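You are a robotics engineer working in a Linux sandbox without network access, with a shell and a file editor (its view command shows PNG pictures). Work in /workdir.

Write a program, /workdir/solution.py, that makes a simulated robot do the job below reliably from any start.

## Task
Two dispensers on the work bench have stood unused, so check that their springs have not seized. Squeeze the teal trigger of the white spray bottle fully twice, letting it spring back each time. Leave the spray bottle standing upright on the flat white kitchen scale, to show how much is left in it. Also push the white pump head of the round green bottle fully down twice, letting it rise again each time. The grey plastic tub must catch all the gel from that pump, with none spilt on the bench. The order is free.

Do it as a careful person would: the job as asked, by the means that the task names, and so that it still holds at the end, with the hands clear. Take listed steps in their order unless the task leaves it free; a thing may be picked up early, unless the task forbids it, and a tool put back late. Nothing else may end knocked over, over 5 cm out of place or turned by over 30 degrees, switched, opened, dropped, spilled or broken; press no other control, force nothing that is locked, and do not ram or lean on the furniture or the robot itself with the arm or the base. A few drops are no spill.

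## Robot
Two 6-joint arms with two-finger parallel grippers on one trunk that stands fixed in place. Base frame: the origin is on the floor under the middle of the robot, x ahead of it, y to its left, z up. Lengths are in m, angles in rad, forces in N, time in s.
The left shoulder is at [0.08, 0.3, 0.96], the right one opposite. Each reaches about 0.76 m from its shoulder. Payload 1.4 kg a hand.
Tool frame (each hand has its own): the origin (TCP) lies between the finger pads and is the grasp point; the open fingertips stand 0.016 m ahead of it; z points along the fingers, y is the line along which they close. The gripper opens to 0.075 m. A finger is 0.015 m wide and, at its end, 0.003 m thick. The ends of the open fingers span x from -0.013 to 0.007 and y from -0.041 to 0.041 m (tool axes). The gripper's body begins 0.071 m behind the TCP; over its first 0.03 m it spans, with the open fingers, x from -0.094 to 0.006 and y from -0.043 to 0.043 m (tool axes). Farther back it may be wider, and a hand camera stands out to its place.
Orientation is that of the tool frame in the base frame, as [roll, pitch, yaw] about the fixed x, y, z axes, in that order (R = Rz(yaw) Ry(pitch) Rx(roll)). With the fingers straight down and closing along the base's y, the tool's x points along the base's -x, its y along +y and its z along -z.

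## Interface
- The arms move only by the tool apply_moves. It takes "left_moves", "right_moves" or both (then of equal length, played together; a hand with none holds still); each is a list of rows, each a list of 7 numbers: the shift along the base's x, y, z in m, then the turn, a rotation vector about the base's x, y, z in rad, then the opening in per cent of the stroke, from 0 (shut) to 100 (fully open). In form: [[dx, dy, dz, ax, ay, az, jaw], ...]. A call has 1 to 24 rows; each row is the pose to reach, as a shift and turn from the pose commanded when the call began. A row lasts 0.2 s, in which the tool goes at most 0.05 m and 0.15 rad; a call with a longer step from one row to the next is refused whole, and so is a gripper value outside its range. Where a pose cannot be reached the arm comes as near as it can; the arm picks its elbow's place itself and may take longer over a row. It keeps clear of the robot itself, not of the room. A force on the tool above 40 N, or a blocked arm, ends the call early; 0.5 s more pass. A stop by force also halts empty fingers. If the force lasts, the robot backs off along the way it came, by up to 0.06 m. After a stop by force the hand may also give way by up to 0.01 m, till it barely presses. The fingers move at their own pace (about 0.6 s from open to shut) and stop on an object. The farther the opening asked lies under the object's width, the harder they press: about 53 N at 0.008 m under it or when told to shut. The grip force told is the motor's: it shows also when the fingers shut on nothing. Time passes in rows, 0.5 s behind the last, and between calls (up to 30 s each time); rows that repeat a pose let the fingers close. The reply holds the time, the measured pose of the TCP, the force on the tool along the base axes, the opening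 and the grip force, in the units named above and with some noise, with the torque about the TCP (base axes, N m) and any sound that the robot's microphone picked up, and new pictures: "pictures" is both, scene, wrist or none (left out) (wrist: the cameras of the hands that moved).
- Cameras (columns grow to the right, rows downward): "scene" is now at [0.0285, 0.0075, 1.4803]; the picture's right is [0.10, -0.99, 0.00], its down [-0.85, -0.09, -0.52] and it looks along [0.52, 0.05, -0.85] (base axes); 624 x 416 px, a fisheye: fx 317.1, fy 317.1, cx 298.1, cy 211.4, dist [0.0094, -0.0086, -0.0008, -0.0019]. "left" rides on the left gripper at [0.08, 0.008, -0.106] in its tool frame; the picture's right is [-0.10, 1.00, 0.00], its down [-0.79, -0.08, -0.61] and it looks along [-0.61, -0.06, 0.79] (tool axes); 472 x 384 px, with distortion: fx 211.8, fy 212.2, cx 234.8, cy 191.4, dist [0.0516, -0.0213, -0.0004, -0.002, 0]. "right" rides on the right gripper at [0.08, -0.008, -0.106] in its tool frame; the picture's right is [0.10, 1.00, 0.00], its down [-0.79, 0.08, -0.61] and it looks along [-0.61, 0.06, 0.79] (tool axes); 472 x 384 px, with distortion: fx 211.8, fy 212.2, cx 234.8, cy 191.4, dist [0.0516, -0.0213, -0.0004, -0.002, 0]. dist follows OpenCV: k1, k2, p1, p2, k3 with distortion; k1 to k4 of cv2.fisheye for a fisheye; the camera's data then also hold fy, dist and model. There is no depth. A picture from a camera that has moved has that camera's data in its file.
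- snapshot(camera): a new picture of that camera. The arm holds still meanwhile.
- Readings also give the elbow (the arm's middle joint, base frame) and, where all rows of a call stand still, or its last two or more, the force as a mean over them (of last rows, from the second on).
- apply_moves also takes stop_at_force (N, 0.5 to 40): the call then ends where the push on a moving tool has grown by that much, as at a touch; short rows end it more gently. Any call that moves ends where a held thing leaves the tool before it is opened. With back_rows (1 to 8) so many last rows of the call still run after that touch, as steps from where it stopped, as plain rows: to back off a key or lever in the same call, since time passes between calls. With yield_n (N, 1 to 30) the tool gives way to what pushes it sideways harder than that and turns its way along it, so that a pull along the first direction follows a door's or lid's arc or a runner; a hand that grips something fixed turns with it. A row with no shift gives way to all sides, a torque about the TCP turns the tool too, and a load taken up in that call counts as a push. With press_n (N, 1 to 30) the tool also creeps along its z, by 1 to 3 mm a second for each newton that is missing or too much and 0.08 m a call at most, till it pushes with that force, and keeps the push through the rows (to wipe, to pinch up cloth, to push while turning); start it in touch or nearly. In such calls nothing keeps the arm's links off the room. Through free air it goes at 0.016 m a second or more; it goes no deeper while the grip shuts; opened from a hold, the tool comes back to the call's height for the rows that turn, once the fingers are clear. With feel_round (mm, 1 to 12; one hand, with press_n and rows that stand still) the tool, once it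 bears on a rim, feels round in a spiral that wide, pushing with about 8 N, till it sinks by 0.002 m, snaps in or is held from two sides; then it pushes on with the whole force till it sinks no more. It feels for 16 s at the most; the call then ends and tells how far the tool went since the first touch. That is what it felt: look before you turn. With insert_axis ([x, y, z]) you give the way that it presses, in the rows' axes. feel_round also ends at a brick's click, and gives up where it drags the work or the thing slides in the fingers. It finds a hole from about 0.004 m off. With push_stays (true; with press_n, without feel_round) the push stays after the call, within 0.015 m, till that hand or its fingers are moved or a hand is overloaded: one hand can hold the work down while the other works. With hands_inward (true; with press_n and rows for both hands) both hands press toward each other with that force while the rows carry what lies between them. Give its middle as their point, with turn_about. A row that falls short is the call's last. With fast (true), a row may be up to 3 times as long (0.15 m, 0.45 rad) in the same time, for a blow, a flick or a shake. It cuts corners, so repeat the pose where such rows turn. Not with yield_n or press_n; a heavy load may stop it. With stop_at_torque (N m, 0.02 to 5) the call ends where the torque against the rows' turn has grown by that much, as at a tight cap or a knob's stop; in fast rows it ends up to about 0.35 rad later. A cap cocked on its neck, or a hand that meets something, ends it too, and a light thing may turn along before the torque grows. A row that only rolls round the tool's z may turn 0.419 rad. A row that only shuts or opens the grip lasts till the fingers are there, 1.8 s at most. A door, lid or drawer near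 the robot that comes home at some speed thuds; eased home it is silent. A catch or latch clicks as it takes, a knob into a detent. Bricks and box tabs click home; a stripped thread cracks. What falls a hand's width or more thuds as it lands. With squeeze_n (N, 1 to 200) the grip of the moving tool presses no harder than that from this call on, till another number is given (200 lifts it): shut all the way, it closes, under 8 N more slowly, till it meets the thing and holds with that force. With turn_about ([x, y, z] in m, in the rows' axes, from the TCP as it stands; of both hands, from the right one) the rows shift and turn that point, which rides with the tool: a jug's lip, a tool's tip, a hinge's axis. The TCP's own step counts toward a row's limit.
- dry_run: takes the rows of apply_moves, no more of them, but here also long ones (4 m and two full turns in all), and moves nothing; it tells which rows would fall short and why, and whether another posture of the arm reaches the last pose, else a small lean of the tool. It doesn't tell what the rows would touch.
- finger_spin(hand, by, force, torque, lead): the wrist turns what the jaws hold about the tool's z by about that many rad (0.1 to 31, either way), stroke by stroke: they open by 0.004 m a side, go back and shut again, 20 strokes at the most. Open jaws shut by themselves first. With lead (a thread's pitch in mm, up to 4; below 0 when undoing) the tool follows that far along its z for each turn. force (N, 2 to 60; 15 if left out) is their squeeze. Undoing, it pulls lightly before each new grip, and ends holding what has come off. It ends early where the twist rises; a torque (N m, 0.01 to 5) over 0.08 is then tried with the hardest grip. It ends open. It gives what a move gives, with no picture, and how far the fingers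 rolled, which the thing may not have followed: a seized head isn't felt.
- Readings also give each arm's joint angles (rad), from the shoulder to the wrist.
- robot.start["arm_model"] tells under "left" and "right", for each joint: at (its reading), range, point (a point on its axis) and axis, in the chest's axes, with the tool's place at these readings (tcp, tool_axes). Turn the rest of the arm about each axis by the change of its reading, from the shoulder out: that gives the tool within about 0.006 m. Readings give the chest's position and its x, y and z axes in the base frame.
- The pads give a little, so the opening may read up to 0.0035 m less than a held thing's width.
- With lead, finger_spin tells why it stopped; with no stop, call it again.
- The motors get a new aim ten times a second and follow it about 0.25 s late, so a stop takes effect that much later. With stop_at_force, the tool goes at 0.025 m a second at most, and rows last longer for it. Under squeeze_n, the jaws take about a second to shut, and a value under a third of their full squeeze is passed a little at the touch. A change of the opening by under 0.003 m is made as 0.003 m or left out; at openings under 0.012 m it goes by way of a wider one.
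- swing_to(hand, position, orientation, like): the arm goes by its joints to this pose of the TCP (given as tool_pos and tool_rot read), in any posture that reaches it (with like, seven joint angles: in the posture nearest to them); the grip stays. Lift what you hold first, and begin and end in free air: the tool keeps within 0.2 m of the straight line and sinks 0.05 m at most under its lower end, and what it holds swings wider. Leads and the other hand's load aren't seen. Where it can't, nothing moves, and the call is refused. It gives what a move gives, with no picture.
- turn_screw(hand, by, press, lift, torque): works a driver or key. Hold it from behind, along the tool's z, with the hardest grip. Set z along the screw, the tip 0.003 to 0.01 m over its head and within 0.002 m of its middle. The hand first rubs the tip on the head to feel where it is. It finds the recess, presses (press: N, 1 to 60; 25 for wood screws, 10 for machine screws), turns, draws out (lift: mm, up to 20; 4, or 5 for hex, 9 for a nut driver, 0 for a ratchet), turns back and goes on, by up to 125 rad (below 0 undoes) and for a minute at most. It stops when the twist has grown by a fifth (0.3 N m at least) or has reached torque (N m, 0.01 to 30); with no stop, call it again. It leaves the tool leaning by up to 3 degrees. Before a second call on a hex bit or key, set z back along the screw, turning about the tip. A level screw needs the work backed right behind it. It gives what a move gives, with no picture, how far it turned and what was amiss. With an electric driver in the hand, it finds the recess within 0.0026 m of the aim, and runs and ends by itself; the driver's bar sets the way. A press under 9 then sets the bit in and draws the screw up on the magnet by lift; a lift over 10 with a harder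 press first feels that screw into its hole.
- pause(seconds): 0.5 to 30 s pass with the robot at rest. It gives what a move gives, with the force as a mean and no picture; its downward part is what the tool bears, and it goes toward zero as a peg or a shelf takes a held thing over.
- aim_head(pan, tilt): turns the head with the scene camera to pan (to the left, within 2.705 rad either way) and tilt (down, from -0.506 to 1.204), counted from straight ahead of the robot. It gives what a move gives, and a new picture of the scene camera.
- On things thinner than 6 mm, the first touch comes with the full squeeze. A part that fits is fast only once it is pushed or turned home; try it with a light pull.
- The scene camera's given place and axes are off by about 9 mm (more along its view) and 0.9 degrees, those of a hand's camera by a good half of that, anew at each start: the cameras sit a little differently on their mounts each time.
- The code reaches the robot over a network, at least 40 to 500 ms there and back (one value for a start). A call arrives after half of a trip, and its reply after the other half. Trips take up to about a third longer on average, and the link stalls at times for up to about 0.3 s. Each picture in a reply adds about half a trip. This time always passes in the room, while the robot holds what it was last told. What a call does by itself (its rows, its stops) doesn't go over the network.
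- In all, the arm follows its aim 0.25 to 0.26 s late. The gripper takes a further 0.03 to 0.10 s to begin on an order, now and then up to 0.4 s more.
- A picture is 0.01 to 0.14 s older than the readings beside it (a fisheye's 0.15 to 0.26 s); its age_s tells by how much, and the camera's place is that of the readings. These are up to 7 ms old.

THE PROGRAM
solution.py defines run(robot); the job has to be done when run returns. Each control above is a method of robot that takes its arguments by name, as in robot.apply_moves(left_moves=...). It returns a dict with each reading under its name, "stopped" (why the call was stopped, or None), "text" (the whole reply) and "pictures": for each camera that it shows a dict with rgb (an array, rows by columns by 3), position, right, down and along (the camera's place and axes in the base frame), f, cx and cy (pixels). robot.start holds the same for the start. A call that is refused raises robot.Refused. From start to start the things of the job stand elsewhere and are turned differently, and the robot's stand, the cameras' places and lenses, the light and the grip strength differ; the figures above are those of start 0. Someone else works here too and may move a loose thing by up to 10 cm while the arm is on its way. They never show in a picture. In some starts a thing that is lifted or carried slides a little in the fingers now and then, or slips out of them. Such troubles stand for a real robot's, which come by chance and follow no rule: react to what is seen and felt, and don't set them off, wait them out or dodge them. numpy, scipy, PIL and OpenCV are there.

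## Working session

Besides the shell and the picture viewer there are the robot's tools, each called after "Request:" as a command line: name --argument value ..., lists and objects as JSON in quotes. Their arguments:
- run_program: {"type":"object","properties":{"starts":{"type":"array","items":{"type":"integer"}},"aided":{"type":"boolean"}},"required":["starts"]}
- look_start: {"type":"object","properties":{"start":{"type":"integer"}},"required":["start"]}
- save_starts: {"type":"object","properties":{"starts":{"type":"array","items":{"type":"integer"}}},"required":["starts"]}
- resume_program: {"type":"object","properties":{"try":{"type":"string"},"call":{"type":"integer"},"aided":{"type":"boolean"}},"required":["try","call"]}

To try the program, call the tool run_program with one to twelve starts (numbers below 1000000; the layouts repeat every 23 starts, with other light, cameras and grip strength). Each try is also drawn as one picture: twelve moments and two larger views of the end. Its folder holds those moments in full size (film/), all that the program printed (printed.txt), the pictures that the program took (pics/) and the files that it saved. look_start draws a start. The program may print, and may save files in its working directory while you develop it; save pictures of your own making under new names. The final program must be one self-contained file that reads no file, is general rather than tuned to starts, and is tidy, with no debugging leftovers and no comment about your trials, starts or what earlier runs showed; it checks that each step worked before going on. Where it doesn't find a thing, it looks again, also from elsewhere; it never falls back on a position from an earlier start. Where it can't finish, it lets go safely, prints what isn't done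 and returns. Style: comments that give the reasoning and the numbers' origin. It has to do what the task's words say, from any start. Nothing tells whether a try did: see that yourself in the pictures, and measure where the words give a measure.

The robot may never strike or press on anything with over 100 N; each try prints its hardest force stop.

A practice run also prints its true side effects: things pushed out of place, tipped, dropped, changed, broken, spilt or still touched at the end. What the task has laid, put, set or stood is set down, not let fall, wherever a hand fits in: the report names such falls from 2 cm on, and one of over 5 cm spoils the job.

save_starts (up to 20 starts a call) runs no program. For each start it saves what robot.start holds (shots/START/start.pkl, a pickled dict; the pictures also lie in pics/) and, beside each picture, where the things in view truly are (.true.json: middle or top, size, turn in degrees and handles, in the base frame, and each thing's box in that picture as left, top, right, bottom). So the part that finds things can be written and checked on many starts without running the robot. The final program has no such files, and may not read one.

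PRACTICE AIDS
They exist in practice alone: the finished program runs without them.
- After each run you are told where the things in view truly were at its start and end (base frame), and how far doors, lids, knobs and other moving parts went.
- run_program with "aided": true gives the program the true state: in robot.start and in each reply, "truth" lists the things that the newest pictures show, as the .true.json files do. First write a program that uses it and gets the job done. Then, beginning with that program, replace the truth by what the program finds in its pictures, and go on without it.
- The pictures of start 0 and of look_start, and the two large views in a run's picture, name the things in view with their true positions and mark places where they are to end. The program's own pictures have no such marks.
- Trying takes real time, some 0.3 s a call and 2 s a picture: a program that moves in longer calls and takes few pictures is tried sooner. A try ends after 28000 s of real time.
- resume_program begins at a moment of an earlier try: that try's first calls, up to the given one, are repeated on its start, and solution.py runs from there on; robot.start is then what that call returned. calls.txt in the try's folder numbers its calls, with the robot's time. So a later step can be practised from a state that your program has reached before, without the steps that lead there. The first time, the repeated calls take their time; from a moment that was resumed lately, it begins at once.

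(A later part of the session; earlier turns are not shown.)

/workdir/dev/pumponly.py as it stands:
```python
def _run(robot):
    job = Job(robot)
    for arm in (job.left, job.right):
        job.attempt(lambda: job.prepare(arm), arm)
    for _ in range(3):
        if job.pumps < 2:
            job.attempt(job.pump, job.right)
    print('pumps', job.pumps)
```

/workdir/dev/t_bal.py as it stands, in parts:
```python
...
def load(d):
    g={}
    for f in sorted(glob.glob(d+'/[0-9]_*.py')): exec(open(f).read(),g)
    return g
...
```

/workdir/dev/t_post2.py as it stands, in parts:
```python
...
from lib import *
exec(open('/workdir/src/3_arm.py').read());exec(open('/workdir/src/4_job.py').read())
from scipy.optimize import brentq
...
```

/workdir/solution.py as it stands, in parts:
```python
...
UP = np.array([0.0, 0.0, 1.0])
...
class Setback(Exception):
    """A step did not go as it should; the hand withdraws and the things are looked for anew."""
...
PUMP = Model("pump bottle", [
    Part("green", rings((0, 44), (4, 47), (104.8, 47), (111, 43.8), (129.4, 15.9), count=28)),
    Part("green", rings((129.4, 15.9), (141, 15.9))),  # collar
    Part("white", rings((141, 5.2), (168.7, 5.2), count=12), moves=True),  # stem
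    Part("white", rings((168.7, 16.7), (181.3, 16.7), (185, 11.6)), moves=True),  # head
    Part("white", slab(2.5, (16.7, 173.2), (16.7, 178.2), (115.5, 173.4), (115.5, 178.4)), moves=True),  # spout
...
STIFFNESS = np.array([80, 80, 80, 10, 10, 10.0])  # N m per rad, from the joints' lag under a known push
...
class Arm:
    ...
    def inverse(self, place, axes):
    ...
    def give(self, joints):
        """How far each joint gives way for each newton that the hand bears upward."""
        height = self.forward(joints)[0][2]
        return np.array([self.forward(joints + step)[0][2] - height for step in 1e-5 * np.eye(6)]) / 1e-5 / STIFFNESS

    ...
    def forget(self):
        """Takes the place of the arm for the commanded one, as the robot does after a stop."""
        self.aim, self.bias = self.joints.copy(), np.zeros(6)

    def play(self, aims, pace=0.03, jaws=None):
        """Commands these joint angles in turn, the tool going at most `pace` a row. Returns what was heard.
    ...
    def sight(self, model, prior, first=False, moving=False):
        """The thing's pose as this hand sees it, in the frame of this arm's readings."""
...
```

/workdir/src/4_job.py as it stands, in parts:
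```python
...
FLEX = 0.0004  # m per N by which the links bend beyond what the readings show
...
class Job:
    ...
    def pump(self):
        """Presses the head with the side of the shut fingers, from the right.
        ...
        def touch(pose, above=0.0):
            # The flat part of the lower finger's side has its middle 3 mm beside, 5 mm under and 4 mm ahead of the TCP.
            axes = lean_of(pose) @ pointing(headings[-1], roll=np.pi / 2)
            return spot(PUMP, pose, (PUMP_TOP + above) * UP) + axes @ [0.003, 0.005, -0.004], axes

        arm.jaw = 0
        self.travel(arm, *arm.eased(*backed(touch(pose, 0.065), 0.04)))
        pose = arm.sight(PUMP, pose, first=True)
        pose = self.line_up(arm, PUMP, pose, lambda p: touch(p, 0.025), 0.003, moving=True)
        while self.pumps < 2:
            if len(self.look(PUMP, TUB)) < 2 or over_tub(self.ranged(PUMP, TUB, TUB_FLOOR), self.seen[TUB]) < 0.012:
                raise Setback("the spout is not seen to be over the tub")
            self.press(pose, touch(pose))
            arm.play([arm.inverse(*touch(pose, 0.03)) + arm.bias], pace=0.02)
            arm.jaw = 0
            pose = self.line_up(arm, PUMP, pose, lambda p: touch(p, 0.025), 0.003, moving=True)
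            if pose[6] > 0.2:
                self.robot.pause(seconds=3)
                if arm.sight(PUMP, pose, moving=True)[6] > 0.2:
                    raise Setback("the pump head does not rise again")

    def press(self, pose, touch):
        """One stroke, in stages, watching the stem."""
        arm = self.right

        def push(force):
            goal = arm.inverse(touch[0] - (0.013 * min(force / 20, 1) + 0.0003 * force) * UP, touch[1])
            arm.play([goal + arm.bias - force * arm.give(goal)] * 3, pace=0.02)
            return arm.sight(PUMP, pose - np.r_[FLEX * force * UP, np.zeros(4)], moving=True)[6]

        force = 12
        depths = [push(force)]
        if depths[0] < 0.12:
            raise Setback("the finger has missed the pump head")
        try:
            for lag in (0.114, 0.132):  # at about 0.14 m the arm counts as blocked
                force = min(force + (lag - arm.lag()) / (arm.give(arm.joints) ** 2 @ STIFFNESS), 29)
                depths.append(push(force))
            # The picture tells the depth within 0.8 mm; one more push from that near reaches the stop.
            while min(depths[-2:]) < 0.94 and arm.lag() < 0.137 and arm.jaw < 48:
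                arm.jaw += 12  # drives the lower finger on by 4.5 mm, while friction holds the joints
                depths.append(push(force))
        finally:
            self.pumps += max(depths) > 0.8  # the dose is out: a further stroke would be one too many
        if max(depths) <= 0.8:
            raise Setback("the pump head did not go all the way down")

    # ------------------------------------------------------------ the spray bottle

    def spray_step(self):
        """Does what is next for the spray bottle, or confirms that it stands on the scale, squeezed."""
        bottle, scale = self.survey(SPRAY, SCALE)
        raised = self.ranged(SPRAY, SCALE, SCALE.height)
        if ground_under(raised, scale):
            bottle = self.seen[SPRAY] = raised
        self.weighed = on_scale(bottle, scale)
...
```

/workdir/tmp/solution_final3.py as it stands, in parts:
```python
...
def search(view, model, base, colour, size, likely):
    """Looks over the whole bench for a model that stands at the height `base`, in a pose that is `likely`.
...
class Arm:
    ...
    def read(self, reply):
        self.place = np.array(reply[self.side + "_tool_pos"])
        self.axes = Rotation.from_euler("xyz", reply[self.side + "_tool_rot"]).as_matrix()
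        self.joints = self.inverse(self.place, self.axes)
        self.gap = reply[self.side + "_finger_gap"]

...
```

```bash
cd /workdir && cat > dev/depths.py <<'E'
import re,glob,pickle,sys,numpy as np
out=[];err=[]
for d in sorted(sum((glob.glob(f'/workdir/runs/{p}*') for p in sys.argv[1:]),[])):
    try: T=open(d+'/trace.txt').read().split('\n');L=pickle.load(open(d+'/log.pkl','rb'))
    except Exception: continue
    F={e['n']:e['res'].get('right_mean force',e['res']['right_ft_force'])[2] for e in L if e['kind']=='move' and e['hand']=='right'}
    cur=[]
    for l in T+['']:
        m=re.search(r'^ *(\d+) .*sight pump.*trav (\S+?)/(\S+) .*lag (\S+)',l)
        if m and float(m[4])>.03 and float(m[3])>.05: cur.append((float(m[2]),float(m[3]),float(m[4]),F.get(int(m[1])-1,0)));err.append((float(m[3]),float(m[2])-float(m[3])))
        elif cur and (m or not l or 'SETBACK' in l): out.append((d.split('/')[-1],cur));cur=[]
for n,c in sorted(out,key=lambda x:x[1][0][1]): print('%-13s'%n,' '.join('%.2f/%.2f@%3.0f,%4.1fN'%(a,b,1000*l,f) for a,b,l,f in c))
e=np.array(err)
for lo,hi in((0,.6),(.6,.85),(.85,.995),(.995,2)):
    s=e[(e[:,0]>=lo)&(e[:,0]<hi),1]
    if len(s): print(lo,hi,len(s),'err mean %.3f sd %.3f min %.2f max %.2f'%(s.mean(),s.std(),s.min(),s.max()))
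E
python dev/depths.py 04 050 | cut -c1-190
```

```text
048_start1    0.30/0.30@ 48, 9.7N 0.88/0.88@104,22.8N 0.93/0.95@115,24.9N 1.04/1.00@119,26.1N 0.98/1.00@122,26.5N
048_start1    0.30/0.30@ 46, 8.8N 0.87/0.88@103,22.5N 0.93/0.95@112,24.5N 1.01/0.95@116,25.5N 0.98/1.00@119,26.1N
040_start1    0.33/0.32@ 51,10.1N 0.80/0.82@105,22.0N 0.91/0.92@120,24.9N 0.96/0.98@124,26.1N 0.98/1.00@127,27.3N 0.98/1.00@130,27.4N
048_start231  0.33/0.33@ 48,10.4N 0.79/0.80@104,22.3N 0.88/0.89@115,25.1N 0.91/0.93@119,25.9N 0.95/0.98@122,26.9N 0.96/0.99@126,27.6N
048_start231  0.34/0.33@ 47,10.5N 0.82/0.83@104,22.7N 0.89/0.91@115,25.5N 0.92/0.95@119,26.0N 1.10/0.98@122,26.5N 0.95/0.99@125,27.4N
040_start1    0.34/0.34@ 50,10.2N 0.81/0.82@106,22.7N 0.91/0.93@120,25.3N 0.98/0.99@124,26.1N 0.97/1.00@128,27.0N
048_start471  0.34/0.35@ 62,11.1N 0.74/0.75@113,20.6N 0.85/0.88@128,23.0N 0.93/0.95@132,24.3N 0.92/0.96@136,24.4N 0.96/0.99@138,25.5N
040_start19   0.37/0.36@ 58,11.7N 0.82/0.85@110,22.6N 0.94/0.97@127,26.3N 0.96/1.00@130,26.6N 0.96/1.00@133,27.5N
041_start106  0.37/0.38@ 47,12.2N 0.99/1.00@105,26.4N 0.96/1.00@106,26.7N
048_start19   0.39/0.38@ 56,11.3N 0.82/0.83@111,23.4N 0.94/0.95@126,26.3N 0.98/1.00@130,27.1N 0.98/1.00@133,27.7N
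047_start471  0.38/0.39@ 62,11.4N 0.72/0.75@114,20.1N 0.83/0.86@129,22.5N 0.91/0.94@132,23.4N 0.91/0.95@136,24.0N 0.89/0.94@139,24.0N
048_start69   0.38/0.39@ 47,11.5N 0.91/0.93@108,25.4N 0.95/0.99@112,26.3N 0.95/1.00@115,26.5N
041_start105  0.39/0.40@ 45,11.3N 0.96/1.00@ 98,26.2N 0.96/1.00@ 98,26.3N
048_start471  0.40/0.41@ 72,12.7N 0.75/0.75@113,20.3N 0.85/0.88@128,23.2N 0.93/0.96@132,24.2N 0.94/0.98@135,25.0N 0.94/0.99@138,25.4N
048_start85   0.40/0.41@ 44,11.3N 0.97/1.00@ 98,26.6N 0.97/1.00@ 98,26.7N
040_start57   0.41/0.42@ 60,10.9N 0.87/0.88@113,19.4N 0.98/1.00@129,23.3N 0.97/1.00@133,24.4N 0.95/1.00@137,24.6N 0.93/1.00@140,25.3N
040_start85   0.42/0.42@ 49,12.8N 0.96/1.00@104,26.4N 0.99/1.00@104,26.4N 1.00/1.00@109,27.4N 0.94/1.00@113,28.5N 0.99/1.00@117,29.4N 0.94/1.00@120,30.8N
041_start106  0.41/0.42@ 54,13.1N 0.99/1.00@105,25.7N 0.96/1.00@114,29.0N
048_start69   0.41/0.42@ 54,12.4N 0.89/0.92@109,25.1N 0.99/1.00@116,27.1N 1.00/1.00@121,27.7N
047_start471  0.42/0.44@ 72,13.5N 0.74/0.76@114,20.3N 0.82/0.85@129,22.9N 0.87/0.91@133,23.7N 0.90/0.94@136,24.5N 0.92/0.98@139,24.8N
048_start19   0.46/0.44@ 64,13.4N 0.82/0.82@112,23.2N 0.94/0.96@126,26.6N 0.99/1.00@129,27.3N
048_start96   0.43/0.44@ 60,10.8N 0.89/0.91@113,22.2N 0.98/1.00@129,24.9N 0.98/1.00@133,26.1N
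040_start85   0.45/0.45@ 51,12.5N 0.97/1.00@103,26.4N 0.96/1.00@107,27.5N
048_start57   0.43/0.45@ 60,10.4N 0.91/0.92@113,20.8N 0.97/1.00@129,23.6N 0.96/1.00@135,24.8N
048_start85   0.45/0.45@ 47,12.4N 0.97/1.00@102,27.5N 0.97/1.00@102,27.5N
048_start96   0.45/0.45@ 64,12.0N 0.87/0.88@113,21.6N 0.97/1.00@128,24.3N 0.98/1.00@133,26.0N
041_start41   0.46/0.46@ 55,11.8N 0.96/1.00@109,24.4N 0.95/1.00@122,27.3N
040_start22   0.46/0.47@ 45,10.8N 0.98/1.00@107,24.9N 0.97/1.00@110,25.8N
040_start96   0.46/0.48@ 60,11.7N 0.85/0.86@113,20.9N 0.96/1.00@129,24.0N 0.97/1.00@133,25.2N 0.95/1.00@136,25.6N 0.99/1.00@138,26.1N
041_start105  0.49/0.48@ 48,12.7N 0.97/1.00@103,26.6N 0.97/1.00@103,27.3N
041_start104  0.49/0.49@ 51,11.3N 0.98/1.00@108,24.6N 1.01/1.00@117,26.9N
041_start41   0.51/0.52@ 60,13.6N 0.96/1.00@109,24.4N 0.96/1.00@127,28.0N
041_start44   0.52/0.52@ 51,11.6N 0.97/1.00@109,23.7N 0.96/1.00@121,26.1N
040_start19   0.54/0.53@ 67,13.2N 0.79/0.81@113,22.5N 0.92/0.94@129,25.7N 0.97/0.98@131,26.2N 0.94/0.98@133,26.2N 1.06/1.00@137,26.8N
040_start57   0.53/0.54@ 71,12.7N 0.91/0.92@114,20.3N 0.98/1.00@129,23.3N 0.97/1.00@134,24.4N 0.95/1.00@137,24.6N 0.94/1.00@140,25.0N
040_start22   0.55/0.55@ 49,11.7N 0.98/1.00@108,25.8N 0.97/1.00@111,26.4N
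040_start96   0.53/0.55@ 72,13.7N 0.83/0.85@114,21.0N 0.95/0.98@129,23.6N 0.97/1.00@133,24.6N 0.96/1.00@136,25.4N 1.00/1.00@138,26.0N
041_start42   0.55/0.55@ 57,12.0N 0.98/1.00@111,23.1N 1.01/1.00@127,25.9N
041_start44   0.56/0.56@ 57,12.7N 0.97/1.00@110,23.9N 0.99/1.00@126,26.9N
041_start45   0.57/0.56@ 46,11.2N 0.98/1.00@107,25.1N 0.98/1.00@109,26.1N
048_start57   0.55/0.56@ 70,12.2N 0.94/0.96@114,21.2N 0.97/1.00@130,24.0N 0.97/1.00@134,25.1N
041_start104  0.55/0.57@ 53,12.6N 0.99/1.00@109,24.1N 0.98/1.00@121,26.4N
041_start45   0.58/0.58@ 46,10.9N 0.98/1.00@108,25.7N 0.97/1.00@111,26.6N
041_start43   0.69/0.69@ 54,11.5N 0.97/1.00@114,23.4N 0.99/1.00@128,26.0N
050_start480  0.69/0.71@ 56,12.3N 0.97/1.00@114,24.8N 0.25/0.27@147,27.3N
041_start42   0.71/0.72@ 61,13.4N 0.98/1.00@113,23.3N 0.96/1.00@128,26.1N
050_start481  0.71/0.72@ 57,12.8N 0.98/1.00@113,26.1N
050_start481  0.72/0.72@ 58,12.6N 0.98/1.00@113,25.1N 0.99/1.00@127,28.0N
041_start43   0.75/0.76@ 61,12.9N 0.97/1.00@114,24.2N 0.97/1.00@128,26.2N
050_start480  0.79/0.82@ 63,13.0N 0.98/1.00@115,23.9N 0.96/1.00@127,25.6N
0 0.6 44 err mean -0.004 sd 0.010 min -0.02 max 0.02
0.6 0.85 18 err mean -0.012 sd 0.009 min -0.03 max 0.00
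0.85 0.995 52 err mean -0.021 sd 0.026 min -0.06 max 0.12
0.995 2 92 err mean -0.026 sd 0.019 min -0.07 max 0.06
```

```bash
cd /workdir && cp -r src tmp/src_049 && python - <<'E'
p='src/4_job.py';s=open(p).read()
a=s.index('    def press(self, pose, touch):');b=s.index('    # ------------------------------------------------------------ the spray bottle')
s=s[:a]+'''    def press(self, pose, touch):
        """One stroke, in stages, watching the stem and pushing no harder than it takes."""
        arm, force, depths = self.right, 12, [0.0]

        def push():
            goal = arm.inverse(touch[0] - (0.013 * min(force / 20, 1) + 0.0003 * force) * UP, touch[1])
            arm.play([goal + arm.bias - force * arm.give(goal)] * 3, pace=0.02)
            level = arm.place[2]
            depths.append(arm.sight(PUMP, pose - np.r_[FLEX * force * UP, np.zeros(4)], moving=True)[6])
            if arm.place[2] > level + 0.006:  # between two calls, a blocked arm gives up without a word
                arm.forget()
                raise Setback("the right arm has given up its push")

        try:
            push()
            if depths[-1] < 0.12:
                raise Setback("the finger has missed the pump head")
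            for lag in (0.114, 0.132):  # at about 0.14 m the arm counts as blocked
                if depths[-1] < 0.94:  # the spring's force grows a little less than the depth does
                    spare = (lag - arm.lag()) / (arm.give(arm.joints) ** 2 @ STIFFNESS)
                    force = min(force / max(depths) + 1, force + spare, 29)
                    push()
            # The picture tells the depth within 0.8 mm; one more push from that near reaches the stop.
            while min(depths[-2:]) < 0.94 and arm.lag() < 0.137 and arm.jaw < 48:
                arm.jaw += 12  # drives the lower finger on by 4.5 mm, while friction holds the joints
                push()
        finally:
            self.pumps += max(depths) > 0.8  # the dose is out: a further stroke would be one too many
        if max(depths) <= 0.8:
            raise Setback("the pump head did not go all the way down")

'''+s[b:]
s=s.replace('''            arm.play([arm.inverse(*touch(pose, 0.03)) + arm.bias], pace=0.02)
            arm.jaw = 0
''','''            arm.play([arm.inverse(*touch(pose, 0.03)) + arm.bias], pace=0.02)
            if arm.lag() > 0.05:  # far more than friction: the arm had given up its push before this move
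                arm.forget()
            arm.jaw = 0
''')
open(p,'w').write(s)
E
cat src/[0-9]_*.py dev/dbg.py dev/pumponly.py > solution.py && python -m py_compile solution.py && diff tmp/src_049/4_job.py src/4_job.py | head -80
```

```text
220a221,222
>             if arm.lag() > 0.05:  # far more than friction: the arm had given up its push before this move
>                 arm.forget()
229,230c231,232
<         """One stroke, in stages, watching the stem."""
<         arm = self.right
---
>         """One stroke, in stages, watching the stem and pushing no harder than it takes."""
>         arm, force, depths = self.right, 12, [0.0]
232c234
<         def push(force):
---
>         def push():
235c237,241
<             return arm.sight(PUMP, pose - np.r_[FLEX * force * UP, np.zeros(4)], moving=True)[6]
---
>             level = arm.place[2]
>             depths.append(arm.sight(PUMP, pose - np.r_[FLEX * force * UP, np.zeros(4)], moving=True)[6])
>             if arm.place[2] > level + 0.006:  # between two calls, a blocked arm gives up without a word
>                 arm.forget()
>                 raise Setback("the right arm has given up its push")
237,240d242
<         force = 12
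<         depths = [push(force)]
<         if depths[0] < 0.12:
<             raise Setback("the finger has missed the pump head")
241a244,246
>             push()
>             if depths[-1] < 0.12:
>                 raise Setback("the finger has missed the pump head")
243,244c248,251
<                 force = min(force + (lag - arm.lag()) / (arm.give(arm.joints) ** 2 @ STIFFNESS), 29)
<                 depths.append(push(force))
---
>                 if depths[-1] < 0.94:  # the spring's force grows a little less than the depth does
>                     spare = (lag - arm.lag()) / (arm.give(arm.joints) ** 2 @ STIFFNESS)
>                     force = min(force / max(depths) + 1, force + spare, 29)
>                     push()
248c255
<                 depths.append(push(force))
---
>                 push()
```

```bash
cd /workdir && python - <<'E'
import pickle,glob,numpy as np,collections
# which loose things were ever moved between pictures by someone else (aided runs only)
seen=collections.Counter();n=0
for f in sorted(glob.glob('runs/*/log.pkl')):
    try:L=pickle.load(open(f,'rb'))
    except Exception: continue
    if not isinstance(L,list): continue
    first={};big={}
    for e in L:
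        if not isinstance(e,dict): continue
        T=e.get('truth')
        if not T: continue
        for t in (T['things'] if isinstance(T,dict) else T):
            c=t.get('centre')
            if c is None: continue
            first.setdefault(t['name'],np.array(c));d=np.linalg.norm((np.array(c)-first[t['name']])[:2])
            if d>0.015: big[t['name']]=max(big.get(t['name'],0),round(d,3))
    if first: n+=1
    big={k:v for k,v in big.items() if not k.startswith('spray')}
    if big: print(f.split('/')[1],big)
print(n,'aided runs')
E
```

```text
003_start11 {'soap end': np.float64(0.076), 'kitchen scale': np.float64(0.055), 'dosing cup': np.float64(0.13)}
004_start11 {'stain gel pump': np.float64(0.06), 'stain gel pump bottle': np.float64(0.061), 'drip tub': np.float64(0.026)}
005_start11 {'soap end': np.float64(0.076)}
009_start0 {'soap end': np.float64(0.076)}
009_start1 {'soap end': np.float64(0.076), 'stain gel pump': np.float64(0.044), 'stain gel pump bottle': np.float64(0.04)}
009_start2 {'dosing cup': np.float64(0.13)}
009_start3 {'soap end': np.float64(0.076)}
010_start0 {'soap end': np.float64(0.076)}
010_start1 {'soap end': np.float64(0.076)}
011_start0 {'soap end': np.float64(0.076)}
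011_start1 {'soap end': np.float64(0.076), 'stain gel pump': np.float64(0.018), 'stain gel pump bottle': np.float64(0.018)}
012_start1 {'soap end': np.float64(0.076)}
013_start1 {'soap end': np.float64(0.076)}
013_start4 {'soap end': np.float64(0.076)}
013_start5 {'soap end': np.float64(0.076)}
013_start9 {'soap end': np.float64(0.076)}
016_start1 {'dosing cup': np.float64(0.13)}
021_start1 {'dosing cup': np.float64(0.13)}
021_start23 {'dosing cup': np.float64(0.13)}
022_start24 {'dosing cup': np.float64(0.13)}
022_start25 {'dosing cup': np.float64(0.13), 'soap end': np.float64(0.076)}
022_start26 {'soap end': np.float64(0.076), 'dosing cup': np.float64(0.13)}
022_start27 {'dosing cup': np.float64(0.13)}
022_start28 {'dosing cup': np.float64(0.13)}
022_start29 {'dosing cup': np.float64(0.13)}
023_start26 {'soap end': np.float64(0.076), 'dosing cup': np.float64(0.13)}
023_start29 {'dosing cup': np.float64(0.13)}
024_start30 {'dosing cup': np.float64(0.13)}
024_start31 {'soap end': np.float64(0.076), 'dosing cup': np.float64(0.13)}
024_start32 {'dosing cup': np.float64(0.13)}
024_start33 {'soap end': np.float64(0.076), 'dosing cup': np.float64(0.13)}
024_start35 {'soap end': np.float64(0.076), 'dosing cup': np.float64(0.13)}
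025_start46 {'dosing cup': np.float64(0.13)}
025_start47 {'dosing cup': np.float64(0.13)}
025_start48 {'dosing cup': np.float64(0.13), 'soap end': np.float64(0.076)}
025_start49 {'dosing cup': np.float64(0.13)}
025_start50 {'dosing cup': np.float64(0.13)}
025_start51 {'soap end': np.float64(0.076), 'dosing cup': np.float64(0.13)}
025_start52 {'dosing cup': np.float64(0.13)}
025_start53 {'dosing cup': np.float64(0.13)}
026_start51 {'soap end': np.float64(0.076), 'dosing cup': np.float64(0.13)}
026_start54 {'dosing cup': np.float64(0.13)}
026_start55 {'dosing cup': np.float64(0.13)}
026_start56 {'dosing cup': np.float64(0.13)}
026_start57 {'dosing cup': np.float64(0.13)}
026_start58 {'dosing cup': np.float64(0.13)}
026_start69 {'dosing cup': np.float64(0.13)}
026_start70 {'dosing cup': np.float64(0.13)}
028_start57 {'dosing cup': np.float64(0.13)}
028_start71 {'dosing cup': np.float64(0.13), 'soap end': np.float64(0.076)}
028_start72 {'dosing cup': np.float64(0.13)}
028_start73 {'dosing cup': np.float64(0.13)}
028_start74 {'dosing cup': np.float64(0.13)}
028_start75 {'dosing cup': np.float64(0.13)}
028_start76 {'dosing cup': np.float64(0.13)}
028_start77 {'dosing cup': np.float64(0.13)}
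030_start15 {'soap end': np.float64(0.076), 'dosing cup': np.float64(0.13)}
030_start17 {'soap end': np.float64(0.076), 'dosing cup': np.float64(0.13)}
031_start17 {'soap end': np.float64(0.076), 'dosing cup': np.float64(0.13)}
031_start36 {'soap end': np.float64(0.076), 'dosing cup': np.float64(0.13)}
031_start37 {'button blank': np.float64(0.034), 'soap end': np.float64(0.076), 'dosing cup': np.float64(0.13)}
031_start38 {'soap end': np.float64(0.076), 'dosing cup': np.float64(0.13)}
031_start39 {'soap end': np.float64(0.076), 'dosing cup': np.float64(0.13)}
031_start40 {'soap end': np.float64(0.076), 'dosing cup': np.float64(0.13)}
031_start63 {'soap end': np.float64(0.076)}
032_start59 {'soap end': np.float64(0.076), 'dosing cup': np.float64(0.13)}
032_start60 {'button blank': np.float64(0.034), 'soap end': np.float64(0.076), 'dosing cup': np.float64(0.13)}
032_start61 {'soap end': np.float64(0.076), 'dosing cup': np.float64(0.13)}
032_start62 {'soap end': np.float64(0.076), 'dosing cup': np.float64(0.13)}
032_start63 {'soap end': np.float64(0.076), 'dosing cup': np.float64(0.13)}
032_start85 {'soap end': np.float64(0.076), 'dosing cup': np.float64(0.13)}
032_start86 {'soap end': np.float64(0.076), 'dosing cup': np.float64(0.13)}
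033_start109 {'soap end': np.float64(0.076), 'dosing cup': np.float64(0.13)}
033_start82 {'soap end': np.float64(0.076), 'dosing cup': np.float64(0.13)}
033_start83 {'soap end': np.float64(0.076), 'dosing cup': np.float64(0.13)}
033_start86 {'soap end': np.float64(0.076), 'dosing cup': np.float64(0.13)}
034_start109 {'soap end': np.float64(0.076), 'dosing cup': np.float64(0.13)}
034_start36 {'soap end': np.float64(0.076), 'dosing cup': np.float64(0.13)}
034_start63 {'soap end': np.float64(0.076), 'dosing cup': np.float64(0.13)}
034_start82 {'soap end': np.float64(0.076), 'dosing cup': np.float64(0.13)}
034_start83 {'soap end': np.float64(0.076)}
034_start86 {'dosing cup': np.float64(0.13)}
035_start63 {'soap end': np.float64(0.076), 'dosing cup': np.float64(0.13)}
035_start78 {'dosing cup': np.float64(0.13)}
035_start79 {'soap end': np.float64(0.076), 'dosing cup': np.float64(0.13)}
035_start80 {'soap end': np.float64(0.076), 'dosing cup': np.float64(0.13)}
035_start94 {'dosing cup': np.float64(0.13), 'soap end': np.float64(0.076)}
035_start95 {'dosing cup': np.float64(0.13)}
036_start100 {'dosing cup': np.float64(0.13)}
036_start101 {'dosing cup': np.float64(0.13)}
036_start102 {'soap end': np.float64(0.076), 'dosing cup': np.float64(0.13)}
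036_start103 {'dosing cup': np.float64(0.13)}
036_start96 {'dosing cup': np.float64(0.13)}
036_start97 {'dosing cup': np.float64(0.13)}
036_start98 {'soap end': np.float64(0.076), 'dosing cup': np.float64(0.13)}
036_start99 {'dosing cup': np.float64(0.13)}
038_start19 {'dosing cup': np.float64(0.13)}
038_start22 {'soap end': np.float64(0.076), 'dosing cup': np.float64(0.13)}
040_start85 {'soap end': np.float64(0.076)}
041_start104 {'dosing cup': np.float64(0.13)}
041_start105 {'dosing cup': np.float64(0.13)}
041_start106 {'button blank': np.float64(0.034), 'soap end': np.float64(0.076), 'dosing cup': np.float64(0.13)}
041_start41 {'soap end': np.float64(0.076), 'dosing cup': np.float64(0.13)}
041_start42 {'soap end': np.float64(0.076), 'dosing cup': np.float64(0.13)}
041_start43 {'dosing cup': np.float64(0.13)}
041_start44 {'dosing cup': np.float64(0.13)}
041_start45 {'soap end': np.float64(0.076), 'dosing cup': np.float64(0.13)}
048_start231 {'soap end': np.float64(0.076)}
048_start85 {'soap end': np.float64(0.076)}
137 aided runs
```

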